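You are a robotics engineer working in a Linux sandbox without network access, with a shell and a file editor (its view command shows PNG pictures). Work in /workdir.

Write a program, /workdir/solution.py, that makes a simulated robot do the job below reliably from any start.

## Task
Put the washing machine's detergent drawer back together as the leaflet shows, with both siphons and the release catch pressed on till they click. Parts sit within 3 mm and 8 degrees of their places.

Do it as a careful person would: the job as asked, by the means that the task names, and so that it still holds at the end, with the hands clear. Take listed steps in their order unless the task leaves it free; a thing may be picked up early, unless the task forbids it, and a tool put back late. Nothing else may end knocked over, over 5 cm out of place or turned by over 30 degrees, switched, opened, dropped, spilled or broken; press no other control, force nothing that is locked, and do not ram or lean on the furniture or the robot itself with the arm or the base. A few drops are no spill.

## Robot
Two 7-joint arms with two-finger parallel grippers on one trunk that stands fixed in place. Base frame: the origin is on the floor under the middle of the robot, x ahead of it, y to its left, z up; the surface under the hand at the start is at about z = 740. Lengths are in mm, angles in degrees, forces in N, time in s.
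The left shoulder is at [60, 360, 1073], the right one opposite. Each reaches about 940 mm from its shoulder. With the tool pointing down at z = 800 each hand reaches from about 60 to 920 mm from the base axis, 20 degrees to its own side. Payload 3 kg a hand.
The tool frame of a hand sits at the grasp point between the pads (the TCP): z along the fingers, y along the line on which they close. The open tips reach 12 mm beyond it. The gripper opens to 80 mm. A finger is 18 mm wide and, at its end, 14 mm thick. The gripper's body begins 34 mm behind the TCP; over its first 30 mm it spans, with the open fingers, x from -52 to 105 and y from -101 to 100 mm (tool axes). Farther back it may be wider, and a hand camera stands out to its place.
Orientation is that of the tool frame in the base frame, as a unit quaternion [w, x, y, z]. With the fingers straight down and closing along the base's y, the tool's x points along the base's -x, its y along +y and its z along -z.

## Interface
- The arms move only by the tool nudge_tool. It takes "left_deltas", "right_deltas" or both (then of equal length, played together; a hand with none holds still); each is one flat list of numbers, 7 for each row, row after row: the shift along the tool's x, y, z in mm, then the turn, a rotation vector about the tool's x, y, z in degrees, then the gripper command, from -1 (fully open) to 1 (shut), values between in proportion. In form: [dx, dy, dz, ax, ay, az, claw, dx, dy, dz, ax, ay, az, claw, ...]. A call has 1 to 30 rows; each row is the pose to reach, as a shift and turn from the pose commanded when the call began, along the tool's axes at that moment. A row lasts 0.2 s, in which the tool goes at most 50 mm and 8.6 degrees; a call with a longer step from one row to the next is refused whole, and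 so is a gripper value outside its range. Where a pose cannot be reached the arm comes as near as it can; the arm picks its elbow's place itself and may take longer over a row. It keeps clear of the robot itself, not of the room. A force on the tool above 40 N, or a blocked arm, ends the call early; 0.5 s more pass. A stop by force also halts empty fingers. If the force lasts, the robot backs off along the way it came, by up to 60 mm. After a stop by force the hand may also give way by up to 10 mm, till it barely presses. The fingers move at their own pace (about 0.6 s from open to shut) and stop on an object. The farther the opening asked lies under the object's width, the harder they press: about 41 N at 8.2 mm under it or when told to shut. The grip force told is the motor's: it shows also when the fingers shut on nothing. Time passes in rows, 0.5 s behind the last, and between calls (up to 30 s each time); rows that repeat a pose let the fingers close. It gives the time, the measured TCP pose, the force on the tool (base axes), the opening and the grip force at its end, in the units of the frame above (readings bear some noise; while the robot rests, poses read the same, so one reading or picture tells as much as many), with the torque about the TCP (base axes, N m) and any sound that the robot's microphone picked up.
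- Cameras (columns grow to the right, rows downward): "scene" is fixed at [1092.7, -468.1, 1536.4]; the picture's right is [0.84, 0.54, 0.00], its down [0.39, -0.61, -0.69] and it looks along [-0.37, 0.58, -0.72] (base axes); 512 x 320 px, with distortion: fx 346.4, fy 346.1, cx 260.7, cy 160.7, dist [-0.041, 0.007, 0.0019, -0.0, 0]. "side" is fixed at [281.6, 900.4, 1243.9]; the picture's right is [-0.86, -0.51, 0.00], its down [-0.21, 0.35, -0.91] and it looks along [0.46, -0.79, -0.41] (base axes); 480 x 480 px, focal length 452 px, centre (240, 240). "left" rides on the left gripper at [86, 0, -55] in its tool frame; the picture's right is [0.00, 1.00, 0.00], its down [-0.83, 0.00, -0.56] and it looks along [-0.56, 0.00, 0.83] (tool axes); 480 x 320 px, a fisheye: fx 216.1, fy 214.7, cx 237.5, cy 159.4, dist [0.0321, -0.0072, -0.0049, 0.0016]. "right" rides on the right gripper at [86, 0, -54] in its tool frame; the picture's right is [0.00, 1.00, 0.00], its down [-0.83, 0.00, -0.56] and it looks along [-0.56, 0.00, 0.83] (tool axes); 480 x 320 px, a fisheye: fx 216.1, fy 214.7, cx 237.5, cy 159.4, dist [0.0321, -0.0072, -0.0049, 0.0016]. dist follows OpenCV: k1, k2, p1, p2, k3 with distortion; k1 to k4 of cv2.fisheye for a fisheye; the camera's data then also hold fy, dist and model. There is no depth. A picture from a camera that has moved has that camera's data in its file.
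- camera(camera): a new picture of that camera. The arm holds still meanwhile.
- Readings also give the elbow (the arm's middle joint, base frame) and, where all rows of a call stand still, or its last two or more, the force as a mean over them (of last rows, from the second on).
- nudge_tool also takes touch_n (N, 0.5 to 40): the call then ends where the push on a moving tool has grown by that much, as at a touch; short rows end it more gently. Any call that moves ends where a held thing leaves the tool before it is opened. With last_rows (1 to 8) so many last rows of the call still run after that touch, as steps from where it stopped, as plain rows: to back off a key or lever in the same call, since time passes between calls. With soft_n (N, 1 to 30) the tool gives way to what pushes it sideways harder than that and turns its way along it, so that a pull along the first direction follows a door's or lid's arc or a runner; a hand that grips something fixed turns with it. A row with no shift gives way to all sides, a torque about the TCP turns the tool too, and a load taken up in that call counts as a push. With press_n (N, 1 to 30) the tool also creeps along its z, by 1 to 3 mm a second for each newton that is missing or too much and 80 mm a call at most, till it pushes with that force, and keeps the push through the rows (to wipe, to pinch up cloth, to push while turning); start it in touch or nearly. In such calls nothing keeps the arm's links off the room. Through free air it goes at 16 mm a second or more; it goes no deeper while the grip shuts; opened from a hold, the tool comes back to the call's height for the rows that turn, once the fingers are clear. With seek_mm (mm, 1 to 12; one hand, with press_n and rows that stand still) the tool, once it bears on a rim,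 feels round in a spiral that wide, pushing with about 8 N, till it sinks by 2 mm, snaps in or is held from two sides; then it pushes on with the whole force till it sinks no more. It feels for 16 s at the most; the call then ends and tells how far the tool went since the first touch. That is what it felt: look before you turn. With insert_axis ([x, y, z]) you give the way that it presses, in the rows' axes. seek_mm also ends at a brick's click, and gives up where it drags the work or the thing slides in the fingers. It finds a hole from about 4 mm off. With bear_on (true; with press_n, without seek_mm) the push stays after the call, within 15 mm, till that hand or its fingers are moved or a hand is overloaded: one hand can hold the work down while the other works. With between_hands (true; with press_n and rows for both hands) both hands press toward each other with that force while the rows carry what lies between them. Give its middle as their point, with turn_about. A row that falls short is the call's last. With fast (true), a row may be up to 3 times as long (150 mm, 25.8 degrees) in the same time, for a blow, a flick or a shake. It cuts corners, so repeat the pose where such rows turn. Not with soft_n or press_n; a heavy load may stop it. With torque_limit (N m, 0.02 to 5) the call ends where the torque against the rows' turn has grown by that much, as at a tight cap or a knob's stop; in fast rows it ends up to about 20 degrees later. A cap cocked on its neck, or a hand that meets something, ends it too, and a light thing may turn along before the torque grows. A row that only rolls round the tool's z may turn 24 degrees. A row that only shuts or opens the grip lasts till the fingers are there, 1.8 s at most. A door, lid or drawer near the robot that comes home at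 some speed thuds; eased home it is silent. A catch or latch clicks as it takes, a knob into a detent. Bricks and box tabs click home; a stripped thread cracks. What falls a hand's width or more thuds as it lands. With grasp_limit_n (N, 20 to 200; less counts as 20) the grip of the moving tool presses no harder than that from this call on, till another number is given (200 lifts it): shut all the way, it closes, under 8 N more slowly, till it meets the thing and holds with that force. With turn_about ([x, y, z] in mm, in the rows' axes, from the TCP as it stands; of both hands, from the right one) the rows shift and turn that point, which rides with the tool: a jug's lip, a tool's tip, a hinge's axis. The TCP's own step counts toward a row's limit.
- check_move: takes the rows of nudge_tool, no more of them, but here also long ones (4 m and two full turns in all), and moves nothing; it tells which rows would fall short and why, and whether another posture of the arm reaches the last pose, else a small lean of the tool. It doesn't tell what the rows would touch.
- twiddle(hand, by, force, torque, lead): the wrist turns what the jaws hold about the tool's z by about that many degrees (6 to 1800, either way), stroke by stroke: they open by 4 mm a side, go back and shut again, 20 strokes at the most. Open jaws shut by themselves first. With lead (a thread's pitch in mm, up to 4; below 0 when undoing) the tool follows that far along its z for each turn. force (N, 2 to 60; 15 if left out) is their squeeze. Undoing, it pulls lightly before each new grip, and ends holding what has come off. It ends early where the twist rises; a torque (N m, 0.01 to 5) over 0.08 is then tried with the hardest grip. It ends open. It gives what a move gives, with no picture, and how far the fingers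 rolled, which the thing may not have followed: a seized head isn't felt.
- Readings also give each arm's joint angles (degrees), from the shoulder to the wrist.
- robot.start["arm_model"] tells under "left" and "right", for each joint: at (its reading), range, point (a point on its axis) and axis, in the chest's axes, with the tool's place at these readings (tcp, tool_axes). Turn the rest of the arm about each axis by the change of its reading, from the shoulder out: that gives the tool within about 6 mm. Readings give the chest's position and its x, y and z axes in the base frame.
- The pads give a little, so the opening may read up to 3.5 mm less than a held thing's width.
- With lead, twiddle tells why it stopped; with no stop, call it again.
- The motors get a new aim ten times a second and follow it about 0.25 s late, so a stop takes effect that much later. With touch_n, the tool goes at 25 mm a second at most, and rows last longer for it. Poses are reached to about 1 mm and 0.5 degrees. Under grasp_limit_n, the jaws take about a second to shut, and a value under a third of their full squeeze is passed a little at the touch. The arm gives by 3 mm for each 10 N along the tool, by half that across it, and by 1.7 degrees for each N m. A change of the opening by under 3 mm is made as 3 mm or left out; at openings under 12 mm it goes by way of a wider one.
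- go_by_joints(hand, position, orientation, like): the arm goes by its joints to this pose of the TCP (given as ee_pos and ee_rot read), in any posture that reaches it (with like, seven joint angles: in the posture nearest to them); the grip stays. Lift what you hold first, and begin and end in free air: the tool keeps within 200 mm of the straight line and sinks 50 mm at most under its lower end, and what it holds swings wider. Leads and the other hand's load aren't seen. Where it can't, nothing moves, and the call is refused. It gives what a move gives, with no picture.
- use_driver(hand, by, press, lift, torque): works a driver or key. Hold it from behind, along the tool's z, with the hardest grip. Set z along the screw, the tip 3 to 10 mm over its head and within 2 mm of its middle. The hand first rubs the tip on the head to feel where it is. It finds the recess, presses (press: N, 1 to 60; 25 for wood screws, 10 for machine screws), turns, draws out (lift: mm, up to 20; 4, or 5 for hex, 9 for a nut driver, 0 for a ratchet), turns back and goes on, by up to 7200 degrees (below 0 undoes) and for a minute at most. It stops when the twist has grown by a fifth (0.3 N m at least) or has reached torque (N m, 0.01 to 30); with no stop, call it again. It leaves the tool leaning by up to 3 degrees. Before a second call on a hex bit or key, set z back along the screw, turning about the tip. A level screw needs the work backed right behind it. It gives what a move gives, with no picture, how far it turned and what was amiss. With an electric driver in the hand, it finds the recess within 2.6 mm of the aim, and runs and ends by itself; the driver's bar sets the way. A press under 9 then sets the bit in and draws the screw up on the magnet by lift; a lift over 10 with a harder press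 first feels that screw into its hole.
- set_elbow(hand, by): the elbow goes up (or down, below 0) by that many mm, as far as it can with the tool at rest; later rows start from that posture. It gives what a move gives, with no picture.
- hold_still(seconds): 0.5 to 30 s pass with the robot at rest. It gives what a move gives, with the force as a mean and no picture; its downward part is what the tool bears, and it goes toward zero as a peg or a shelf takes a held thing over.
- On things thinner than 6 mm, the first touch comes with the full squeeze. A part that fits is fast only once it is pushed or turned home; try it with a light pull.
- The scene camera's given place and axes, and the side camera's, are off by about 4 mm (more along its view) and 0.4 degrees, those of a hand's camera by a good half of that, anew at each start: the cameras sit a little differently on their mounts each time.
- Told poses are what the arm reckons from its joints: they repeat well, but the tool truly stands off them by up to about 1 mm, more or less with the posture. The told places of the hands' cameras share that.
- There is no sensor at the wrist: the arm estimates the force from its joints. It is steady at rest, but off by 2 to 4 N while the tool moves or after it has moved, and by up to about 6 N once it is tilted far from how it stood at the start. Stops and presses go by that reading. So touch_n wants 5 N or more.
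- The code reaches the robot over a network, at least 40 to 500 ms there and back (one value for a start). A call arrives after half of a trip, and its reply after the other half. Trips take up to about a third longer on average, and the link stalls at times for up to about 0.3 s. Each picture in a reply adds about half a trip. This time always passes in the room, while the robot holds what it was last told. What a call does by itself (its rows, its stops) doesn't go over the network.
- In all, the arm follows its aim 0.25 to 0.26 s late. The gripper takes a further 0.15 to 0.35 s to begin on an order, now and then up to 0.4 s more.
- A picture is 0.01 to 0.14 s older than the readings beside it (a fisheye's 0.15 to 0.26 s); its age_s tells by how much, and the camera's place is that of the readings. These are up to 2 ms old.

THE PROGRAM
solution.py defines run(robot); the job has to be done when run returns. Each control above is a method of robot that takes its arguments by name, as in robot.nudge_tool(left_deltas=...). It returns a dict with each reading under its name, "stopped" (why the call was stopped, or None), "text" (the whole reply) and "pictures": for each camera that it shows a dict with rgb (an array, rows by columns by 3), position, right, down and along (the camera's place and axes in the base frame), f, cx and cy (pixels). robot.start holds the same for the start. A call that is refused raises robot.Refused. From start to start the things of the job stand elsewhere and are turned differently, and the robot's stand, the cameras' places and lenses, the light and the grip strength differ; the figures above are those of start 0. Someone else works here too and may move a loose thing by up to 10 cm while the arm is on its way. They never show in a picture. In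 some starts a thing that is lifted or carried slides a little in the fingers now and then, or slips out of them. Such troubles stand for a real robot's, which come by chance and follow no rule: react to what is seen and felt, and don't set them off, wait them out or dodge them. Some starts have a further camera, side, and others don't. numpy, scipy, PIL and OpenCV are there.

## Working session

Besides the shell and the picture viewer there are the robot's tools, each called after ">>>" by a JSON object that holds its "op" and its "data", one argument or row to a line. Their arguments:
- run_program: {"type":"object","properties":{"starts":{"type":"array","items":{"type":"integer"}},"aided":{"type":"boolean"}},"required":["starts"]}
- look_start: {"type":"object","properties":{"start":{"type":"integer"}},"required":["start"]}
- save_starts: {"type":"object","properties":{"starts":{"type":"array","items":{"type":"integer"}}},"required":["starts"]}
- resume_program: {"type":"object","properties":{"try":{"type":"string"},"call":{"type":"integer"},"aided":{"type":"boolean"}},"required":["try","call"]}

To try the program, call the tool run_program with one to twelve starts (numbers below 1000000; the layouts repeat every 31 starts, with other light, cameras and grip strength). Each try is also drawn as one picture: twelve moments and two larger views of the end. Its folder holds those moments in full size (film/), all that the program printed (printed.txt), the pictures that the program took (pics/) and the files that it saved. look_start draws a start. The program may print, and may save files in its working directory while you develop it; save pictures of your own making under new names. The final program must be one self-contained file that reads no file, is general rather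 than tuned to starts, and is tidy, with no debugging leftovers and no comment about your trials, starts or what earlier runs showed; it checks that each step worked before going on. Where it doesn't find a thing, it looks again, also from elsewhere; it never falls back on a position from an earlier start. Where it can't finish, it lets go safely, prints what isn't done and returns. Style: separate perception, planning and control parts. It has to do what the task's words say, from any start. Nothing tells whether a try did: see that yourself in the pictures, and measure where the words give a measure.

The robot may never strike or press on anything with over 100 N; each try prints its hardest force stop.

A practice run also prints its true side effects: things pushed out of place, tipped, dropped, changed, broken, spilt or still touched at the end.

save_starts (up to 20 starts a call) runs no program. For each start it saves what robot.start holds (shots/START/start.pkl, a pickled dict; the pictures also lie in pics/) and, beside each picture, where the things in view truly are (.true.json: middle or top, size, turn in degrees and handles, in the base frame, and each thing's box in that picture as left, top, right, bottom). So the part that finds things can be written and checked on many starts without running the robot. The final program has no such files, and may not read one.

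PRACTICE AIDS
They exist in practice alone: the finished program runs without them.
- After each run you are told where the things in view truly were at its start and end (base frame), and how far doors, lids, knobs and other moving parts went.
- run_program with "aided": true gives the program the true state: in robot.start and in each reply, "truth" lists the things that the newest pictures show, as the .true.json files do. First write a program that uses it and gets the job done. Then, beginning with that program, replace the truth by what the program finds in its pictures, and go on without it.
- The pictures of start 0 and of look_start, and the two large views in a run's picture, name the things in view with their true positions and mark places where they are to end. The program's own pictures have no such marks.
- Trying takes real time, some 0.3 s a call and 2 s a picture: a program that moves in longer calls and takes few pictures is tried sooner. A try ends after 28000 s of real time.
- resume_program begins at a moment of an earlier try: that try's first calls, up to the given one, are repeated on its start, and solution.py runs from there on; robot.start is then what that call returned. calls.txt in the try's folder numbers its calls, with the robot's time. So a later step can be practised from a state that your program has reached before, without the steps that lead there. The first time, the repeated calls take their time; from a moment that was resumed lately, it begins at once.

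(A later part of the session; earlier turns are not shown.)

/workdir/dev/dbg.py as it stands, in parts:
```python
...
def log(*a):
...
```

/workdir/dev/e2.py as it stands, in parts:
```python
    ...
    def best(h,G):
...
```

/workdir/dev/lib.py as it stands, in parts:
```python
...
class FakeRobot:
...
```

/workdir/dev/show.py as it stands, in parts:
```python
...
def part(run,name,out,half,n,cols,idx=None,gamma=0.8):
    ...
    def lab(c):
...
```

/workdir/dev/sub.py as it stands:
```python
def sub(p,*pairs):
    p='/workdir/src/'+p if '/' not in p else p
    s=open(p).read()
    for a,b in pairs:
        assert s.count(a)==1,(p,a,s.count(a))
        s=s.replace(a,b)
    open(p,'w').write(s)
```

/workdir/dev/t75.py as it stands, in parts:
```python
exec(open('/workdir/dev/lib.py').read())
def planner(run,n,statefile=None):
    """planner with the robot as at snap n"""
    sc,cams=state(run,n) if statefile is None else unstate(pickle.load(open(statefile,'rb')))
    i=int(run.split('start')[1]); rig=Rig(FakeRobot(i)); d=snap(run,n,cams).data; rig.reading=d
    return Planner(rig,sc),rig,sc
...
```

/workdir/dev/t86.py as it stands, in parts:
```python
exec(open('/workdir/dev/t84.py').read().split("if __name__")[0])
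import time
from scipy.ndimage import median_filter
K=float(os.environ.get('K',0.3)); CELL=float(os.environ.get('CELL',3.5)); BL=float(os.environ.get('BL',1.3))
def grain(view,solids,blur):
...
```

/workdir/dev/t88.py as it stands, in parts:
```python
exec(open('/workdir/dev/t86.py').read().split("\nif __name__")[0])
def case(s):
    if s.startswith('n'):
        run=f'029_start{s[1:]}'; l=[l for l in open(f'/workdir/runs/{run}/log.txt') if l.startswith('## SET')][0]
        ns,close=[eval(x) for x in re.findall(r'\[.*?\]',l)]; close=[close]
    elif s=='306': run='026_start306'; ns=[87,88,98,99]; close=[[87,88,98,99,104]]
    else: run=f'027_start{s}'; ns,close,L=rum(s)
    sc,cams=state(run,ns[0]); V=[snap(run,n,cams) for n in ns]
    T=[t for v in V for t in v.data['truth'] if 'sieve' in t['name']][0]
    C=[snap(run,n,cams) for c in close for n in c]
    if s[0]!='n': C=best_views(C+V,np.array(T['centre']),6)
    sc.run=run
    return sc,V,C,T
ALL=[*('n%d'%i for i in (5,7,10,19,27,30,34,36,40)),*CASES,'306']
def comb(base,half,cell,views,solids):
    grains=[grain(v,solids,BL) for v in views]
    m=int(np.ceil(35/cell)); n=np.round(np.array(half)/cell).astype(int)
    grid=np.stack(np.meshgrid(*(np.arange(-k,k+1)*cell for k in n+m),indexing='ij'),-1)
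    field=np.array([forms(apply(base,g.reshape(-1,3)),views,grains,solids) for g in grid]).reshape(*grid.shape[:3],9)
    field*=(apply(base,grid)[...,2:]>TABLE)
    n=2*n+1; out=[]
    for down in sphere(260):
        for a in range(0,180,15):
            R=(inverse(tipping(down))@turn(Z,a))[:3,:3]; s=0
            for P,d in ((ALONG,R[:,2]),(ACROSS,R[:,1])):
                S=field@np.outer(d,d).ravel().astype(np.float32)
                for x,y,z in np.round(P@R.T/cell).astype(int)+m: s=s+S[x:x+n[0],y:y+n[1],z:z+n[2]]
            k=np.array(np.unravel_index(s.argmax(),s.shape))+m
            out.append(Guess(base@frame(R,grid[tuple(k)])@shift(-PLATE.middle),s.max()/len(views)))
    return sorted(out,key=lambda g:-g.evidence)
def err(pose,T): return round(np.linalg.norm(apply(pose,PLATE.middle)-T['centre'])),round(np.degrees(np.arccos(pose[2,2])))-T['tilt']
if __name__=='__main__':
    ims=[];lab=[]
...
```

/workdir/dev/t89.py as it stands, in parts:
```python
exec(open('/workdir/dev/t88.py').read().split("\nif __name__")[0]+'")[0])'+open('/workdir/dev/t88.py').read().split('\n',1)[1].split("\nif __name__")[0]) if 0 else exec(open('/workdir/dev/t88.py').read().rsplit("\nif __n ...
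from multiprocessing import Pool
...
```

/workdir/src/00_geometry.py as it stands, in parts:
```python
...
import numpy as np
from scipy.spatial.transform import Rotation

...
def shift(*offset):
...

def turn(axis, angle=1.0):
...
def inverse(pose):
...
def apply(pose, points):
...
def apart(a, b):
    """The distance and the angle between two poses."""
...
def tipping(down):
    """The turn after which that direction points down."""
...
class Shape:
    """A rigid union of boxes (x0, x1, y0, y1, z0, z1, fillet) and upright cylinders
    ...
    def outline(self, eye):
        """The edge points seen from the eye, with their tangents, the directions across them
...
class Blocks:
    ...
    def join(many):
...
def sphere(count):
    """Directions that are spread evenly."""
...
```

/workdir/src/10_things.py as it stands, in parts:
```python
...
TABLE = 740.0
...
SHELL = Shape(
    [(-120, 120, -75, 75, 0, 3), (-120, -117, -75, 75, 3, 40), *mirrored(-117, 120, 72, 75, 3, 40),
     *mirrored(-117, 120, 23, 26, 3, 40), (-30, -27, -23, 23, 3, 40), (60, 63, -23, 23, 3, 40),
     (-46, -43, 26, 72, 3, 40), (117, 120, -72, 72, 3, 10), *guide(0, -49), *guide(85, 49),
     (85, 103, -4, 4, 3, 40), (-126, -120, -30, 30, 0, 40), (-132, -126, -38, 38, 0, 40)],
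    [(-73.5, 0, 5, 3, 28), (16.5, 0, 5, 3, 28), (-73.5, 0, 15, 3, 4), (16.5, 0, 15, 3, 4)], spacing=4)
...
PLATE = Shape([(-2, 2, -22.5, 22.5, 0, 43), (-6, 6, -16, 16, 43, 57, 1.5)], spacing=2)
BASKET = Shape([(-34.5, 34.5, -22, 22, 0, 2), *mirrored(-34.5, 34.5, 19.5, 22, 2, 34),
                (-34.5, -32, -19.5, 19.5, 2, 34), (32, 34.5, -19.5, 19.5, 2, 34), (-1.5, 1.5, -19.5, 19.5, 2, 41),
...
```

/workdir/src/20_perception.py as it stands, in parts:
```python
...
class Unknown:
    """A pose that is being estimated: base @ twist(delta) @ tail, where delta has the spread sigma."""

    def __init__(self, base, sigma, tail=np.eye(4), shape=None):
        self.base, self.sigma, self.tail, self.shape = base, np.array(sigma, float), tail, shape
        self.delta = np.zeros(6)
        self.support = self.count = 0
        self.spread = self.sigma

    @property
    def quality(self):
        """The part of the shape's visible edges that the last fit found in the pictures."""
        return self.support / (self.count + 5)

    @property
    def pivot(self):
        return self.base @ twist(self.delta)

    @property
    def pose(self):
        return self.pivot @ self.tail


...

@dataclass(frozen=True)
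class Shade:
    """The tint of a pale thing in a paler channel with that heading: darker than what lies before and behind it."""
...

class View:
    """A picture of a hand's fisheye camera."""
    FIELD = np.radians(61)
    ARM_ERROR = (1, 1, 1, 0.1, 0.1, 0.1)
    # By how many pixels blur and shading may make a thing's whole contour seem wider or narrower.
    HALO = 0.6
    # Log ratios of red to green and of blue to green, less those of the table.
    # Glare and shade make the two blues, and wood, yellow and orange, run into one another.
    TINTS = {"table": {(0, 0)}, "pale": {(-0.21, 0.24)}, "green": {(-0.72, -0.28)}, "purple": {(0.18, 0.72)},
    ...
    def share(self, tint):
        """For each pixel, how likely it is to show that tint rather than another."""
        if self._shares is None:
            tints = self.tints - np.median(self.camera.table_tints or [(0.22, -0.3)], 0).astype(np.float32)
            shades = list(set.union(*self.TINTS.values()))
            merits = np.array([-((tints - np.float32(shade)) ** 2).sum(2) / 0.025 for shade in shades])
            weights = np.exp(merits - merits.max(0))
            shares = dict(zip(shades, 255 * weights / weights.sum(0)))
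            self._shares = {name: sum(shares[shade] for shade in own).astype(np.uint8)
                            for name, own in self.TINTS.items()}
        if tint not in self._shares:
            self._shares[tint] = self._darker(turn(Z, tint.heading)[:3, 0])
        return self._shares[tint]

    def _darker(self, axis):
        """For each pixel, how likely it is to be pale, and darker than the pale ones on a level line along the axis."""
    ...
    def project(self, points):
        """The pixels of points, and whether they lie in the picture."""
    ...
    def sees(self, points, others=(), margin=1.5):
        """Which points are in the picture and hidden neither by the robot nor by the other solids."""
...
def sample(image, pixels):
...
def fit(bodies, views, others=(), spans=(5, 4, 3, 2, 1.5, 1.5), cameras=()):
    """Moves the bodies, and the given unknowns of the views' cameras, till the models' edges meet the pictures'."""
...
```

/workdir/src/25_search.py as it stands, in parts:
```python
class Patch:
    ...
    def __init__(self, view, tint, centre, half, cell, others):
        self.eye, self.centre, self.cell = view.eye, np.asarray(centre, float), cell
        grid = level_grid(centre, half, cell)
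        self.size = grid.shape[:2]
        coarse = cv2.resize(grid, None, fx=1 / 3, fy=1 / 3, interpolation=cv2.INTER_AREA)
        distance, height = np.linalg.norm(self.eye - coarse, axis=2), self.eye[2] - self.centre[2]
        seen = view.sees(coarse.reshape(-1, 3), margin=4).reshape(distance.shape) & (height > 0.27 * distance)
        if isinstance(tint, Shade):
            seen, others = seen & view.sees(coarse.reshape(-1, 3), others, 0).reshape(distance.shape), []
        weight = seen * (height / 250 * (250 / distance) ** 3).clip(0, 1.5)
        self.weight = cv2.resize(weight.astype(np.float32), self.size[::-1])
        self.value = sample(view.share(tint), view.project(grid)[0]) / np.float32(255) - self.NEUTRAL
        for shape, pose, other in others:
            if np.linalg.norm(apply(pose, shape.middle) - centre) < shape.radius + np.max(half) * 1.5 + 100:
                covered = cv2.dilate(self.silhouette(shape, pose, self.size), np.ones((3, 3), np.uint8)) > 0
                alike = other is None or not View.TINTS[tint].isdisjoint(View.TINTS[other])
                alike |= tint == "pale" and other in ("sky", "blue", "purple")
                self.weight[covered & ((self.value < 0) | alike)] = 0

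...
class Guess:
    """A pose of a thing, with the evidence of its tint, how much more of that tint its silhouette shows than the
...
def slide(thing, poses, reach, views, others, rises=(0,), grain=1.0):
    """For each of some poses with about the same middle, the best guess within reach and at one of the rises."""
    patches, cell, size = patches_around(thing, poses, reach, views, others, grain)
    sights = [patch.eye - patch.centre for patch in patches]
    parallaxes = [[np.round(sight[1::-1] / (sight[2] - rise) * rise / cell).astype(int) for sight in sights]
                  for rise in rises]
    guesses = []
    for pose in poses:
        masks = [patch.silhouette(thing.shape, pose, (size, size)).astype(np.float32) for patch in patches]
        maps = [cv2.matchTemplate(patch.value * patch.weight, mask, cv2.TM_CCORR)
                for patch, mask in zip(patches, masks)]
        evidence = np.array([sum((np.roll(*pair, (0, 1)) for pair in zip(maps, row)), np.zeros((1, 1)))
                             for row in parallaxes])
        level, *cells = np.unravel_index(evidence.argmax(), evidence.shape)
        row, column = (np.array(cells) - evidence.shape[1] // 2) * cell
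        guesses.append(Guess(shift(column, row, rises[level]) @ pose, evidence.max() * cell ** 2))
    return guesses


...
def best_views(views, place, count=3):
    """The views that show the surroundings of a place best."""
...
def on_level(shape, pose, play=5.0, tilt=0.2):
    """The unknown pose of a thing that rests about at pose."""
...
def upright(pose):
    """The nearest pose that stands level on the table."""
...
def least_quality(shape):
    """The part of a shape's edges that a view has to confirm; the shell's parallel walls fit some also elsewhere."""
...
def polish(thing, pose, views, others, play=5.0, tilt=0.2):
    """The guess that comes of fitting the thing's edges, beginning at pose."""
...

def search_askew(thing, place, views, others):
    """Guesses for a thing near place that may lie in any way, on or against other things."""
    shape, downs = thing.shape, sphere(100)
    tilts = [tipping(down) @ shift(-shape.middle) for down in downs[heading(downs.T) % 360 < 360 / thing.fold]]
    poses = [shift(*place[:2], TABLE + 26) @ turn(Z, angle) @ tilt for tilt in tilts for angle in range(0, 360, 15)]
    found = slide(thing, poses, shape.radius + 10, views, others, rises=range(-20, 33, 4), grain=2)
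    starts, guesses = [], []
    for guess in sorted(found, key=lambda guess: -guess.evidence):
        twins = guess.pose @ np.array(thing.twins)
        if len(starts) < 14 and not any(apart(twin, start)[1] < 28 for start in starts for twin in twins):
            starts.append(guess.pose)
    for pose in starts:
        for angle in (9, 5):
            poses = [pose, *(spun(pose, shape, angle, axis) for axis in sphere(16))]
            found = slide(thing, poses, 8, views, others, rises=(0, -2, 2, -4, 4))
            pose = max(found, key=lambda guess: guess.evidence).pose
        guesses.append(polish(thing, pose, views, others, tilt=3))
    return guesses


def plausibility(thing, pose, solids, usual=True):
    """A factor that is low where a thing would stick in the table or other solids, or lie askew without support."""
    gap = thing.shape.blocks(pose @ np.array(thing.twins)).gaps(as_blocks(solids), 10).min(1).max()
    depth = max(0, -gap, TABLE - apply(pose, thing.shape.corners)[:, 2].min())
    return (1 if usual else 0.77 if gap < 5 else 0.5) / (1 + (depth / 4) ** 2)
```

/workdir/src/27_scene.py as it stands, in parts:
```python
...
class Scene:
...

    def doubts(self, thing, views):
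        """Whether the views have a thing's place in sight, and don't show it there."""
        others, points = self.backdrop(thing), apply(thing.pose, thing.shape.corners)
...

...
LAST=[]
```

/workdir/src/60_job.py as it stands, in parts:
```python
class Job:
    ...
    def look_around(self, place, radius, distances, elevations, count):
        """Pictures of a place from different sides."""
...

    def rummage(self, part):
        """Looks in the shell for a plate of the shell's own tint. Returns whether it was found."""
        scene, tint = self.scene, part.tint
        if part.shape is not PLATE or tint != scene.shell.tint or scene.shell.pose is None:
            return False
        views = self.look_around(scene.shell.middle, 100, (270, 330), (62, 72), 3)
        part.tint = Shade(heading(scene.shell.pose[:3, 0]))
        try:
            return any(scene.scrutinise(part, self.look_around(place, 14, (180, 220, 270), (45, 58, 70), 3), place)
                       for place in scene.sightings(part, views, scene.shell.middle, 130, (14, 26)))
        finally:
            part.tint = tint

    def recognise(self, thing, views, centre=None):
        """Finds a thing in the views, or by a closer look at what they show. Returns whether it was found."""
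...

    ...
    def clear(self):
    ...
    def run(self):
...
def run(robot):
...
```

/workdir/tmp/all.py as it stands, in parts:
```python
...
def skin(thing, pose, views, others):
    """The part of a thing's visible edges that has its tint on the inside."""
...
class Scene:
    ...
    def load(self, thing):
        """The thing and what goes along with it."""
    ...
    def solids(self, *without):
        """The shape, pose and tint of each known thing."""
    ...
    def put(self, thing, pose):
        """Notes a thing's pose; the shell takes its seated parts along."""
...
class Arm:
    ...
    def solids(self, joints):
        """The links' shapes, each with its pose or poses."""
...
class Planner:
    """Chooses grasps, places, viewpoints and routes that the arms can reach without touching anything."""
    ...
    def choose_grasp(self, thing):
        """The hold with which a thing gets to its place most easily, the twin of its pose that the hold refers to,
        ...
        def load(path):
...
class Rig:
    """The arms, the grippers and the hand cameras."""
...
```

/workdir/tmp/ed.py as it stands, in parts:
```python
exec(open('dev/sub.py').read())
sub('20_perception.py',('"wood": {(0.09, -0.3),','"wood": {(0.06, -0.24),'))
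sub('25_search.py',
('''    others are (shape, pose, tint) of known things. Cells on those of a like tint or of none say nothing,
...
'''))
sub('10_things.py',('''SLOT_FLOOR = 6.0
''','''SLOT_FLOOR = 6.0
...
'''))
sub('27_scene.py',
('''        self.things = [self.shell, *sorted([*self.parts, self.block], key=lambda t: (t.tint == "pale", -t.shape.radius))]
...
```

```bash
cd /workdir && cp -r src src_bak_ctx9 && python - <<'P'
exec(open('dev/sub.py').read())
s=open('src/20_perception.py').read()
a=s.index('@dataclass(frozen=True)\nclass Shade'); b=s.index('class View:')
s=s[:a]+s[b:]
a=s.index('        if tint not in self._shares:'); b=s.index('    @property\n    def eye')
s=s[:a]+'        return self._shares[tint]\n\n'+s[b:]
open('src/20_perception.py','w').write(s)
sub('25_search.py',('''        if isinstance(tint, Shade):
            seen, others = seen & view.sees(coarse.reshape(-1, 3), others, 0).reshape(distance.shape), []
''',''),
('''def plausibility(''','''def grain(view, solids):
    """For each pixel, the sharp edge that none of the solids explains, as a vector with twice the edge's angle."""
    light = np.log(view.lab[..., 0] + 8)
    slope = np.dstack([cv2.Sobel(light, -1, 1, 0), cv2.Sobel(light, -1, 0, 1)])
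    along = (slope - median_filter(slope, (9, 9, 1))) @ (1j, -1)
    doubled = along ** 2 / (np.abs(along) ** 2 + 0.09)
    image = np.dstack([doubled.real, doubled.imag]).astype(np.float32)
    for shape, pose, _ in solids:
        points, tangents, *_ = shape.outline(apply(inverse(pose), view.eye))
        ends = apply(pose, np.stack([points - 2 * tangents, points + 2 * tangents], 1))
        pixels = view.project(ends[view.sees(ends.mean(1), solids, -0.5)])[0]
        cv2.polylines(image, np.round(8 * pixels).astype(np.int32), False, 0, 3, shift=3)
    return cv2.GaussianBlur(image, (0, 0), 1.3)


def edge_field(slabs, views, solids):
    """For each point of each slab, the quadratic form that tells how well the views show an edge along a direction."""
    field = np.zeros((*slabs.shape, 3), np.float32)
    for view in views:
        image = grain(view, solids)
        for points, forms in zip(slabs, field):
            pixels, *ends = view.project(np.array([points, points + X, points + Y, points + Z]))[0]
            steps = (ends - pixels) @ (1, 1j)
            seen = view.sees(points.reshape(-1, 3), solids, 0).reshape(points.shape[:2]) & (points[..., 2] > TABLE)
            weights = seen * (sample(image, pixels) @ (1, -1j)) / (np.abs(steps) ** 2).sum(0)
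            forms += np.einsum("ab,iab,jab->abij", weights, steps, steps).real
    return field / len(views)


def comb(centre, half, cell, views, solids):
    """For many turns of the sieve, the place in a box around the pose centre where its rims and bars show best."""
    margin, counts = int(PLATE.radius / cell) + 1, np.round(np.divide(half, cell)).astype(int)
    grid = np.stack(np.meshgrid(*(np.arange(-n, n + 1) * cell for n in counts + margin), indexing="ij"), -1)
    field = edge_field(apply(centre, grid), views, solids).reshape(-1, 9)
    guesses, (nx, ny, nz) = [], 2 * counts + 1
    for down, angle in itertools.product(sphere(260), range(0, 180, 15)):
        pose, total = inverse(tipping(down)) @ turn(Z, angle) @ shift(-PLATE.middle), 0
        for points, direction in zip(SIEVE_LINES, np.float32(pose[:3, 1:3].T)):
            shown = (field @ np.outer(direction, direction).ravel()).reshape(grid.shape[:3])
            cells = np.round(apply(pose, points) / cell).astype(int) + margin
            total += sum(shown[x:x + nx, y:y + ny, z:z + nz] for x, y, z in cells)
        offset = (np.unravel_index(total.argmax(), total.shape) - counts) * cell
        guesses.append(Guess(centre @ shift(offset) @ pose, total.max()))
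    return guesses


def plausibility('''),
('''    starts, guesses = [], []
    for guess in sorted(found, key=lambda guess: -guess.evidence):
        twins = guess.pose @ np.array(thing.twins)
        if len(starts) < 14 and not any(apart(twin, start)[1] < 28 for start in starts for twin in twins):
            starts.append(guess.pose)
    for pose in starts:
''','''    guesses = []
    for pose in (guess.pose for guess in unlike(thing, found, 28)):
'''),
('''def search_askew(''','''def unlike(thing, guesses, angle, count=14):
    """The guesses with the most evidence that are turned against one another by that angle at least."""
    kept = []
    for guess in sorted(guesses, key=lambda guess: -guess.evidence):
        twins = guess.pose @ np.array(thing.twins)
        if len(kept) < count and not any(apart(twin, other.pose)[1] < angle for other in kept for twin in twins):
            kept.append(guess)
    return kept


def search_askew('''))
sub('00_geometry.py',('from scipy.spatial','from scipy.ndimage import median_filter\nfrom scipy.spatial'))
sub('10_things.py',('BASKET = Shape(','''# Points on the sieve's rims along its y, and on its rims and bars along its z.
SIEVE_LINES = ([*itertools.product([0], range(-18, 19, 9), [0]), (0, -19, 43), (0, 19, 43),
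                *itertools.product((-6, 6), (-10, 0, 10), (43, 57))],
               [*itertools.product([0], np.linspace(-22.5, 22.5, 6), range(5, 38, 8)),
                *itertools.product((-6, 6), (-16, 16), [50])])
BASKET = Shape('''))
P
cat > dev/t90.py <<'P'
exec(open('/workdir/dev/t84.py').read().split("if __name__")[0])
_t=open('/workdir/dev/t88.py').read(); exec(_t[_t.index('def case'):_t.index('def comb')]); exec(_t[_t.index('def err'):_t.rindex('\nif __name__')])
import time
from multiprocessing import Pool
def reg(sc,V):
    b=on_level(SHELL,upright(sc.shell.pose)); fit([b],V,sc.solids(sc.shell),spans=(6,4,3,2),cameras=[v.own for v in V]); sc.put(sc.shell,b.pose); return b
def job(s):
    sc,V,C,T=case(s); th=sc.by['sieve']; th.pose=None; b=reg(sc,list(dict.fromkeys(V+C))); solids=[(t.shape,t.pose,t.tint) for t in sc.load(sc.shell)]
    G=comb(sc.shell.pose@shift(0,0,32),(125,80,24),4,V,solids)
    place=np.array(T['centre'])+np.random.default_rng(len(s)).normal(0,7,3)
    H=comb(shift(place),(25,25,25),2.5,C,solids)
    pickle.dump(([(g.pose,g.evidence) for g in G],[(g.pose,g.evidence) for g in H]),open(f'tmp/comb_{s}.pkl','wb'))
    places=[]
    for g in sorted(G,key=lambda g:-g.evidence):
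        m=apply(g.pose,PLATE.middle)
        if all(np.linalg.norm(m-p)>45 for p,_ in places): places.append((m,g.evidence))
    return f'{s} {b.quality:.2f} {b.delta} '+' '.join(f"{e:.1f}:{np.linalg.norm(m-T['centre']):.0f}@{apply(inverse(sc.shell.pose),m).round()}" for m,e in places[:4])
if __name__=='__main__':
    with Pool(2) as p:
        for r in p.imap(job,sys.argv[1:] or ALL): print(r,flush=True)
P
timeout 578 python dev/t90.py
```

```text
n5 0.71 [ 0.35  0.14  0.51 -0.21 -0.21 -0.01] 4.5:11@[-108.   40.   44.] 2.2:72@[-124.  -36.   56.] 2.1:126@[-68. -80.  56.] 1.4:140@[20. 52. 36.]
n7 0.68 [ 0.24 -0.12  0.34  0.03 -0.11 -0.02] 4.6:28@[64. 56. 32.] 2.1:188@[-100.   68.   20.] 1.8:120@[ 44. -68.  28.] 1.8:108@[124. -56.  28.]
n10 0.58 [-0.27  0.05 -1.05 -0.03  0.23 -0.04] 2.5:9@[-52.  80.  36.] 1.7:136@[-88. -56.  32.] 1.5:163@[ 40. -60.  48.] 1.4:44@[-28.  40.  32.]
n19 0.65 [ 0.23  0.59  0.52 -0.09 -0.04 -0.03] 3.6:25@[ 84. -44.  16.] 2.3:83@[124.   4.  28.] 2.0:208@[-124.   -8.   56.] 1.8:135@[120.  64.  20.]
n27 0.69 [ 0.02  1.09 -0.5  -0.26 -0.2   0.04] 3.5:9@[ 92. -52.  28.] 1.5:121@[56. 56. 28.] 1.4:186@[-64.  44.  48.] 1.4:54@[96. -8. 40.]
n30 0.63 [ 0.13 -0.07  0.   -0.17 -0.42 -0.01] 3.3:127@[36. 64. 24.] 2.7:33@[-92.  32.  52.] 2.4:165@[68.  8. 36.] 2.3:215@[124.  40.  32.]
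n34 0.69 [-0.31  0.24  0.01  0.09 -0.11 -0.02] 2.0:10@[-48. -52.  24.] 1.7:155@[24. 80. 36.] 1.6:132@[-72.  80.  40.] 1.6:136@[-24.  80.  40.]
n36 0.74 [-0.78  0.41 -0.39 -0.12 -0.25 -0.12] 2.0:158@[-124.  -40.   56.] 2.0:111@[-72. -80.  56.] 2.0:14@[ 40. -52.  36.] 1.6:75@[-40. -72.  12.]
n40 0.69 [ 0.17  1.05  0.03  0.07  0.04 -0.06] 2.9:131@[124. -52.  16.] 2.7:28@[44. 36. 48.] 2.3:25@[48. 72. 12.] 2.1:179@[-124.   -4.   56.]
0 0.71 [ 0.2   0.15  0.37 -0.06 -0.03 -0.01] 2.9:11@[84. 44. 28.] 1.5:162@[-84.  64.  24.] 1.4:197@[-92. -52.  28.] 1.4:207@[-124.   80.   56.]
10 0.62 [-0.13  0.01 -0.66 -0.1   0.05 -0.06] 2.5:23@[44. 60. 28.] 1.9:57@[20. 24. 48.] 1.7:175@[-80. -64.  12.] 1.5:135@[-28. -56.  32.]
19 0.70 [ 0.24 -0.48  0.62 -0.12  0.1  -0.06] 4.1:4@[-60.  36.  48.] 3.4:175@[116.  60.  56.] 3.4:47@[-96.  64.  40.] 3.0:179@[116.  -4.  56.]
27 0.68 [ 0.2   0.67 -0.52 -0.33 -0.06  0.1 ] 2.7:83@[104. -68.  24.] 2.5:26@[ 68. -16.  36.] 1.7:90@[ 24. -72.  56.] 1.6:104@[-12. -52.  28.]
30 0.65 [-0.12  0.06 -0.26  0.08 -0.2  -0.02] 4.1:123@[-44. -36.  40.] 3.9:13@[28. 48. 24.] 3.9:84@[ 52. -32.  32.] 2.9:160@[-116.   60.   52.]
35 0.59 [-0.18  0.09 -0.04  0.08 -0.09  0.03] 4.9:16@[56. 52. 32.] 2.1:119@[-48.  80.  56.] 2.0:190@[-120.   80.   24.] 1.8:42@[104.  40.  28.]
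37 0.63 [ 0.37  0.25 -0.58 -0.14  0.13 -0.14] 3.7:217@[124. -12.  52.] 3.1:212@[124.  52.  48.] 2.7:8@[-84.  40.  28.] 2.5:236@[120. -80.  24.]
7 0.74 [ 0.04  0.18  0.23 -0.07  0.06 -0.05] 6.0:13@[-12.  40.  40.] 4.0:150@[124.  60.  20.] 2.9:71@[-84.  64.  36.] 2.9:149@[124.   4.  56.]
33 0.74 [0.05 0.25 0.28 0.01 0.23 0.02] 5.0:2@[-88.  48.  28.] 2.7:72@[-124.   -8.   56.] 2.7:248@[124. -76.  56.] 2.6:219@[124.   8.  56.]
306 0.67 [-0.26  0.07  0.49  0.    0.08  0.03] 2.3:21@[ 12. -56.  28.] 1.9:139@[44. 80. 24.] 1.9:146@[-92.  68.  32.] 1.6:157@[100.  64.  44.]
```

```bash
cd /workdir && cat > dev/t91.py <<'P'
exec(open('/workdir/dev/t90.py').read().rsplit("\nif __name__",1)[0])
def lines(pose,views,images,solids):
    tot=0
    for v,im in zip(views,images):
        for P,d in zip(SIEVE_LINES,pose[:3,1:3].T):
            p=apply(pose,P); px,e=v.project(np.array([p,p+d]))[0]; t=(e-px)@(1,1j); t/=abs(t)
            tot+=((sample(im,px[None])[0]@(1,-1j))*t*t).real@v.sees(p,solids,0)
    return tot/len(views)/2
def job(s):
    sc,V,C,T=case(s); th=sc.by['sieve']; th.pose=None; b=reg(sc,list(dict.fromkeys(V+C))); solids=[(t.shape,t.pose,t.tint) for t in sc.load(sc.shell)]
    G,H=pickle.load(open(f'tmp/comb_{s}.pkl','rb')); H=sorted(H,key=lambda g:-g[1])[:300]
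    H=[Guess(p,e*plausibility(th,p,solids)**0.2) for p,e in H]; I=[grain(v,solids) for v in C]; out=[]
    for g in unlike(th,H,15):
        body=on_level(PLATE,g.pose,3,3); fit([body],C,solids,spans=(4,3,3,2,2,1.5,1.5))
        out.append(dict(e0=g.evidence,e=lines(body.pose,C,I,solids),q=body.quality,n=body.count/len(C),pl=plausibility(th,body.pose,solids,False),skin=skin(th,body.pose,C,solids),err=err(body.pose,T),pose=body.pose))
    return s,out
if __name__=='__main__':
    R={}
    with Pool(2) as p:
        for s,out in p.imap(job,sys.argv[1:] or ALL):
            R[s]=out; m=lambda o:o['e0']*o['q']*o['pl']**0.3
            print(s,*[f"[{m(o):.2f} e{o['e0']:.1f}/{o['e']:.1f} q{o['q']:.2f} p{o['pl']:.2f} s{o['skin']:.2f} {o['err']}]" for o in sorted(out,key=lambda o:-m(o))[:3]],flush=True)
    pickle.dump(R,open('tmp/sel.pkl','wb'))
P
timeout 578 python dev/t91.py
```

```text
n5 [2.95 e5.9/8.5 q0.55 p0.76 s0.88 (1, 0)] [1.53 e4.8/6.4 q0.35 p0.70 s0.84 (4, 1)] [1.46 e4.7/7.4 q0.46 p0.27 s0.84 (14, 8)]
n7 [1.16 e4.3/5.5 q0.29 p0.77 s0.83 (5, -7)] [1.06 e4.2/5.8 q0.29 p0.61 s0.76 (12, 3)] [0.93 e4.2/5.2 q0.24 p0.73 s0.87 (3, 1)]
n10 [1.50 e4.9/6.6 q0.33 p0.77 s0.89 (3, -10)] [1.46 e4.5/5.9 q0.35 p0.77 s0.65 (14, 28)] [1.42 e4.3/6.3 q0.37 p0.69 s0.87 (0, 4)]
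n19 [1.34 e3.6/6.3 q0.41 p0.73 s0.90 (1, 0)] [0.69 e3.1/4.9 q0.24 p0.74 s0.91 (6, -4)] [0.57 e3.0/3.6 q0.21 p0.63 s0.91 (10, 109)]
n27 [1.22 e4.6/7.4 q0.29 p0.77 s0.90 (4, -3)] [1.15 e4.4/7.1 q0.28 p0.77 s0.90 (1, -2)] [0.72 e3.4/3.7 q0.23 p0.77 s0.85 (11, 18)]
n30 [1.17 e3.3/4.6 q0.39 p0.73 s0.92 (2, 1)] [0.60 e2.7/4.0 q0.25 p0.64 s0.90 (2, -1)] [0.52 e2.6/4.2 q0.26 p0.41 s0.92 (3, -14)]
n34 [0.99 e3.3/6.1 q0.33 p0.77 s0.90 (4, -4)] [0.68 e2.8/5.0 q0.28 p0.64 s0.92 (4, -1)] [0.60 e2.2/5.3 q0.48 p0.14 s0.86 (12, 88)]
n36 [1.41 e3.6/4.6 q0.44 p0.72 s0.86 (2, 0)] [1.03 e3.1/4.9 q0.39 p0.55 s0.89 (2, 2)] [0.62 e2.9/3.5 q0.26 p0.53 s0.90 (4, 7)]
n40 [1.23 e3.3/6.4 q0.42 p0.72 s0.94 (2, -1)] [0.67 e2.8/4.8 q0.27 p0.70 s0.91 (6, -1)] [0.65 e2.8/5.0 q0.27 p0.56 s0.94 (2, -6)]
0 [1.48 e4.0/5.4 q0.41 p0.77 s0.91 (2, 3)] [1.04 e3.7/4.9 q0.30 p0.77 s0.86 (7, 5)] [0.99 e3.4/4.4 q0.31 p0.77 s0.77 (14, -3)]
10 [1.51 e3.9/4.6 q0.43 p0.69 s0.85 (2, -1)] [1.15 e3.6/4.6 q0.35 p0.71 s0.87 (2, 0)] [1.02 e3.2/4.5 q0.38 p0.57 s0.86 (4, -12)]
19 [1.47 e4.1/7.2 q0.48 p0.37 s0.79 (1, 0)] [1.34 e4.4/6.7 q0.37 p0.49 s0.81 (1, 4)] [1.07 e4.2/5.6 q0.30 p0.59 s0.89 (17, 5)]
27 [1.31 e3.2/5.5 q0.46 p0.69 s0.85 (2, 0)] [0.74 e2.8/4.0 q0.28 p0.77 s0.70 (16, -78)] [0.74 e2.7/4.3 q0.31 p0.60 s0.77 (4, 0)]
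30 [0.61 e3.0/4.9 q0.24 p0.60 s0.90 (6, -8)] [0.57 e2.4/4.7 q0.30 p0.42 s0.91 (1, 2)] [0.56 e2.5/3.2 q0.25 p0.72 s0.82 (27, 22)]
35 [2.00 e4.7/7.0 q0.47 p0.77 s0.89 (1, 0)] [1.76 e5.2/6.8 q0.37 p0.77 s0.88 (2, -1)] [1.41 e5.9/7.1 q0.26 p0.77 s0.88 (22, 12)]
37 [0.66 e2.7/4.6 q0.28 p0.60 s0.87 (2, 1)] [0.62 e3.1/4.3 q0.22 p0.77 s0.75 (6, 5)] [0.44 e2.2/1.9 q0.23 p0.57 s0.79 (8, 11)]
7 [2.17 e5.3/7.7 q0.48 p0.58 s0.75 (1, 1)] [1.34 e4.3/5.5 q0.33 p0.77 s0.84 (14, 11)] [1.27 e4.7/6.5 q0.35 p0.43 s0.78 (3, 5)]
33 [1.34 e4.6/6.7 q0.33 p0.65 s0.91 (1, 6)] [1.32 e4.8/5.3 q0.30 p0.77 s0.78 (17, -12)] [1.13 e4.0/5.4 q0.32 p0.65 s0.90 (5, 12)]
306 [1.09 e2.9/4.1 q0.40 p0.77 s0.90 (13, -5)] [1.05 e3.3/3.2 q0.37 p0.59 s0.85 (23, -1)] [1.04 e3.1/4.1 q0.38 p0.67 s0.93 (3, 9)]
```

```bash
cd /workdir && cat > dev/t92.py <<'P'
exec(open('/workdir/dev/t90.py').read().rsplit("\nif __name__",1)[0])
PTS=np.array([*SIEVE_LINES[0],*SIEVE_LINES[1]],float); DIRS=np.array([Y]*len(SIEVE_LINES[0])+[Z]*len(SIEVE_LINES[1]))
def lines(poses,views,images,seen):
    tot=0; p=np.einsum('nij,kj->nki',poses[:,:3,:3],PTS)+poses[:,None,:3,3]; d=np.einsum('nij,kj->nki',poses[:,:3,:3],DIRS)
    for v,im,s in zip(views,images,seen):
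        px,e=v.project(np.array([p,p+d]))[0]; t=(e-px)@(1,1j); t/=abs(t)
        tot+=((sample(im,px)@(1,-1j))*t*t).real@s
    return tot/len(views)/2
def job(s):
    sc,V,C,T=case(s); th=sc.by['sieve']; th.pose=None; b=reg(sc,list(dict.fromkeys(V+C))); solids=[(t.shape,t.pose,t.tint) for t in sc.load(sc.shell)]
    G,H=pickle.load(open(f'tmp/comb_{s}.pkl','rb')); H=sorted(H,key=lambda g:-g[1])[:300]
    H=[Guess(p,e*plausibility(th,p,solids)**0.2) for p,e in H]; I=[grain(v,solids) for v in C]; out=[]
    for k,g in enumerate(unlike(th,H,5,24)):
      for mode,spans in enumerate([(4,3,3,2,2,1.5,1.5),(7,6,5,4,3,2,1.5,1.5)]):
        body=on_level(PLATE,g.pose,5,5); fit([body],C,solids,spans=spans)
        seen=[v.sees(apply(body.pose,PTS),solids,0) for v in C]
        out.append(dict(k=k,mode=mode,e0=g.evidence,e=lines(body.pose[None],C,I,seen)[0],q=body.quality,n=body.count/len(C),pl=plausibility(th,body.pose,solids,False),skin=skin(th,body.pose,C,solids),err=err(body.pose,T),pose=body.pose))
    return s,out
if __name__=='__main__':
    R={}
    with Pool(2) as p:
        for s,out in p.imap(job,sys.argv[1:] or ALL):
            R[s]=out; m=lambda o:o['e0']*o['q']*o['pl']**0.3
            print(s,*[f"[{o['k']} {m(o):.2f} e{o['e0']:.1f}/{o['e']:.1f} q{o['q']:.2f} p{o['pl']:.2f} {o['err']}]" for mode in (0,1) for o in sorted([o for o in out if o['mode']==mode],key=lambda o:-m(o))[:1+mode]],flush=True)
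    pickle.dump(R,open('tmp/sel.pkl','wb'))
P
timeout 578 python dev/t92.py
```

```text
n5 [0 2.95 e5.9/8.5 q0.55 p0.76 (1, 0)] [0 2.96 e5.9/8.5 q0.55 p0.76 (1, 0)] [1 2.67 e5.3/8.5 q0.55 p0.74 (1, 0)]
n7 [0 1.16 e4.3/5.5 q0.29 p0.77 (5, -7)] [7 1.81 e4.0/6.5 q0.49 p0.73 (1, 1)] [8 1.76 e4.0/6.6 q0.47 p0.75 (1, -1)]
n10 [1 1.58 e4.8/6.5 q0.36 p0.74 (1, -2)] [1 2.00 e4.8/6.7 q0.46 p0.70 (1, 0)] [7 1.76 e4.3/6.7 q0.46 p0.70 (1, 0)]
n19 [0 1.36 e3.6/6.3 q0.41 p0.73 (1, 0)] [0 1.62 e3.6/6.3 q0.50 p0.70 (0, -1)] [3 1.38 e3.1/6.2 q0.50 p0.70 (0, -1)]
n27 [2 1.48 e4.4/6.4 q0.37 p0.76 (2, 1)] [1 1.92 e4.4/7.3 q0.48 p0.76 (1, 0)] [2 1.74 e4.4/7.1 q0.43 p0.77 (1, 1)]
n30 [0 1.17 e3.3/4.6 q0.39 p0.74 (2, 1)] [0 1.17 e3.3/4.6 q0.39 p0.73 (2, 1)] [1 0.82 e3.1/4.5 q0.31 p0.62 (3, -5)]
n34 [0 1.00 e3.3/6.1 q0.33 p0.77 (4, -4)] [0 1.01 e3.3/6.2 q0.33 p0.77 (3, -3)] [2 0.77 e2.8/5.0 q0.31 p0.66 (3, -2)]
n36 [0 1.40 e3.6/4.6 q0.44 p0.72 (2, 0)] [0 1.56 e3.6/4.6 q0.47 p0.77 (1, -1)] [1 1.21 e3.1/4.8 q0.42 p0.76 (1, 0)]
n40 [0 1.23 e3.3/6.4 q0.42 p0.72 (2, -1)] [0 1.18 e3.3/6.1 q0.40 p0.71 (2, -1)] [1 1.16 e3.1/5.6 q0.41 p0.68 (2, 0)]
0 [0 1.49 e4.0/5.4 q0.41 p0.77 (2, 4)] [0 1.63 e4.0/5.1 q0.45 p0.77 (1, 2)] [2 1.22 e3.6/4.4 q0.39 p0.61 (1, 1)]
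10 [0 1.52 e3.9/4.6 q0.44 p0.69 (2, -1)] [0 1.44 e3.9/4.7 q0.41 p0.70 (2, -1)] [1 1.33 e3.6/4.5 q0.40 p0.73 (2, -1)]
19 [4 1.48 e4.1/7.2 q0.49 p0.36 (1, 0)] [0 1.55 e4.4/6.8 q0.48 p0.36 (1, 2)] [2 1.55 e4.3/7.0 q0.49 p0.35 (1, 1)]
27 [0 1.32 e3.2/5.5 q0.47 p0.69 (2, 0)] [0 1.50 e3.2/5.4 q0.52 p0.75 (1, 0)] [9 0.81 e2.7/4.8 q0.33 p0.71 (3, 0)]
30 [1 0.85 e2.8/5.2 q0.34 p0.71 (2, 1)] [1 1.01 e2.8/5.4 q0.40 p0.76 (1, 0)] [0 0.68 e3.0/5.2 q0.25 p0.70 (7, -7)]
35 [7 1.79 e5.2/6.8 q0.37 p0.77 (2, -1)] [7 2.08 e5.2/6.9 q0.43 p0.77 (1, -1)] [0 1.45 e5.9/7.0 q0.27 p0.77 (22, 10)]
37 [2 0.66 e2.7/4.6 q0.28 p0.61 (2, 1)] [0 0.84 e3.1/4.1 q0.30 p0.77 (3, 0)] [2 0.70 e2.7/4.8 q0.30 p0.62 (1, 1)]
7 [0 2.17 e5.3/7.7 q0.48 p0.58 (1, 1)] [0 2.22 e5.3/7.8 q0.49 p0.58 (1, 1)] [7 1.74 e4.2/7.8 q0.49 p0.57 (1, 1)]
33 [2 1.93 e4.4/6.0 q0.47 p0.77 (1, 1)] [2 2.17 e4.4/5.6 q0.53 p0.76 (1, 1)] [9 1.49 e3.7/5.7 q0.44 p0.71 (3, 8)]
306 [5 1.44 e3.1/4.6 q0.52 p0.72 (1, 0)] [3 1.37 e3.2/4.7 q0.48 p0.71 (4, 2)] [5 1.17 e3.1/3.7 q0.45 p0.57 (1, 3)]
```

```bash
cd /workdir && python - <<'P'
exec(open('dev/sub.py').read())
s=open('src/25_search.py').read()
a=s.index('def unlike('); b=s.index('def search_askew(')
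open('src/25_search.py','w').write(s[:a]+s[b:])
sub('25_search.py',('''    guesses = []
    for pose in (guess.pose for guess in unlike(thing, found, 28)):
''','''    starts, guesses = [], []
    for guess in sorted(found, key=lambda guess: -guess.evidence):
        twins = guess.pose @ np.array(thing.twins)
        if len(starts) < 14 and not any(apart(twin, start)[1] < 28 for start in starts for twin in twins):
            starts.append(guess.pose)
    for pose in starts:
'''),
('''    """For many turns of the sieve, the place in a box around the pose centre where its rims and bars show best."""''',
'''    """Guesses for the sieve in a box around the pose centre, one for each of many turns, the best first."""'''),
('''total.max()))
    return guesses''','''total.max()))
    return sorted(guesses, key=lambda guess: -guess.evidence)'''))
sub('27_scene.py',('''    def doubts(''','''    def _register(self, views):
        """Fits the shell and the views to one another. Returns the solids of the shell and its load."""
        shell = on_level(SHELL, upright(self.shell.pose))
        fit([shell], views, self.solids(self.shell), spans=(6, 4, 3, 2), cameras=[view.own for view in views])
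        if shell.quality > least_quality(SHELL):
            self.put(self.shell, shell.pose)
        return [(thing.shape, thing.pose, thing.tint) for thing in self.load(self.shell)]

    def traces(self, views):
        """A few places in and on the shell where the views show edges like the sieve's."""
        solids, places = self._register(views), []
        for guess in comb(self.shell.pose @ shift(0, 0, 32), (125, 80, 24), 4, views, solids):
            middle = apply(guess.pose, PLATE.middle)
            if all(np.linalg.norm(middle - place) > 45 for place in places):
                places.append(middle)
        return places[:3]

    def make_out(self, sieve, views, places):
        """Looks for the sieve by its edges in close views of the places. Returns whether it was found."""
        solids, most = self._register(views), 0.75
        for place in places:
            near = best_views(views, place, 6)
            starts = comb(shift(place), (32, 32, 32), 2.7, near, solids)[:300]
            starts.sort(key=lambda start: -start.evidence * plausibility(sieve, start.pose, solids) ** 0.2)
            for start in starts[:20]:
                guess = polish(sieve, start.pose, near, solids, tilt=5)
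                merit = start.evidence * guess.edges * plausibility(sieve, guess.pose, solids, False) ** 0.3
                LAST.append((round(merit, 2), round(guess.edges, 2), round(guess.skin, 2), apply(guess.pose, PLATE.middle).round())) if merit > 0.9 * most else 0
                if merit > most and guess.edges > least_quality(PLATE) and guess.skin > 0.6:
                    most, sieve.pose = merit, guess.pose
        return sieve.pose is not None

    def doubts('''))
s=open('src/60_job.py').read()
a=s.index('    def rummage('); b=s.index('    def recognise(')
open('src/60_job.py','w').write(s[:a]+'''    def rummage(self, part):
        """Looks in the shell for the sieve, whose tint does not stand out there. Returns whether it was found."""
        scene = self.scene
        if part.name != "sieve" or scene.shell.pose is None:
            return False
        views = self.look_around(scene.shell.middle, 100, (270, 330), (62, 72), 5)
        places = scene.traces(views)
        for place in places:
            views += self.look_around(place, 20, (180, 220, 270), (50, 62, 74), 5)
        return scene.make_out(part, views, places)

'''+s[b:])
P
sed -n 15,45p dev/hooks.py
cat > dev/t93.py <<'P'
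exec(open('/workdir/dev/t90.py').read().rsplit("\nif __name__",1)[0])
_t=open('/workdir/dev/t75.py').read(); exec(_t[_t.index('def planner'):_t.index('if __name__')])
def job(s):
    sc,V,C,T=case(s); th=sc.by['sieve']; th.pose=None; t0=time.time()
    places=sc.traces(V[:5]); A=list(dict.fromkeys(V+C)); out=''; best=(0,None)
    for p in places:
        th.pose=None; LAST.clear(); ok=sc.make_out(th,A,[p]); m=max([l[:3] for l in LAST] or [(0,)])
        out+=f" | {np.linalg.norm(p-T['centre']):.0f}: {np.array(m)} {err(th.pose,T) if ok else ''}"
        if ok and m[0]>best[0]: best=(m[0],th.pose)
    th.pose=best[1]; ch=None
    if th.pose is not None:
        pickle.dump((th.pose,sc.shell.pose),open(f'tmp/found_{s}.pkl','wb'))
        rig=Rig(FakeRobot(int(sc.run.split('start')[1]))); rig.reading=V[0].data; ch=Planner(rig,sc).choose_grasp(th)
    return f'{s} {time.time()-t0:.0f}s'+out+f' grasp {ch and (ch[0].hand,ch[0].width)}'
if __name__=='__main__':
    with Pool(2) as p:
        for r in p.imap(job,sys.argv[1:] or ALL): print(r,flush=True)
P
python dev/t93.py > tmp/t93.txt 2>&1; cat tmp/t93.txt
```

```text
    return f' err {th.middle-T["centre"]} tilt {T["tilt"]}'
_C=[0]
def _state(job): return dict(poses={t.name:t.pose for t in [*job.scene.things,job.scene.leaflet]},facing={t.name:t.facing for t in job.scene.things},seated={t.name:s for t,s in job.scene.seated.items()},low=job.scene.low,high=job.scene.high,mounts={h:dict(c.mount.__dict__) for h,c in job.rig.cameras.items()},tints={h:c.table_tints for h,c in job.rig.cameras.items()},hold=job.hold and (job.hold.hand,job.hold.thing.name,job.hold.grasp,job.hold.width),asked=job.rig.asked)
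def _wrap(cls,name,before=False):
    f=getattr(cls,name)
    def g(self,*a,**k):
        if before: log(f'== {name}',_fmt(a))
        t=_tm.process_time(); LAST.clear()
        if cls is Scene and name!='chart':
            def enc(x): return ('T',x.name) if isinstance(x,Thing) else ('H',x.hand,x.thing.name,x.grasp,x.width) if isinstance(x,Hold) else ('V',x.n,[(gripper,l[1]) and l[1] for l in x.limbs]) if isinstance(x,View) else ('L',[enc(y) for y in x]) if isinstance(x,list) else ('X',x)
            _pk.dump(dict(name=name,args=[enc(x) for x in a],state=_state(_JOB)),open(f'call_{_N[0]-1:03d}_{name}_{_C[0]:03d}.pkl','wb')); _C[0]+=1
        try: r=f(self,*a,**k)
        except Setback as e:
            if name=='advance': log('!! SETBACK',e)
            raise
        except Exception as e:
            if name=='advance':
                import traceback; log('!! CRASH',traceback.format_exc()); print('CRASH',repr(e))
            raise
        th=next((x.thing if isinstance(x,Hold) else x for x in a if isinstance(x,(Thing,Hold))),None)
        if not before or name=='push_home': log(f'-- {name}',_fmt(a[:3]) if cls is not Scene else _fmt([x for x in a if not isinstance(x,np.ndarray)]),'->',_fmt(r),_fmt(LAST) if LAST else '',(_fmt(th.pose)+_err(th)) if th and cls is Scene else '',f'{_tm.process_time()-t:.1f}s')
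        return r
    setattr(cls,name,g)
for n in ('locate','track','gauge','sits','scrutinise','doubts','sightings'): _wrap(Scene,n)
for n in ('choose_grasp','choose_way','blocker'): _wrap(Planner,n)
for n in ('advance','pick','put_down','insert','find','inspect','push_home','line_up','hand_over','review'): _wrap(Job,n,True)
_look=Rig.look
def _look2(self,h):
    v=_look(self,h); v.n=_N[0]-1; return v
Rig.look=_look2
_run=run
Still running in the background as job /tmp/bash_jobs.1000/05de627fc26e (pid 6405).
```

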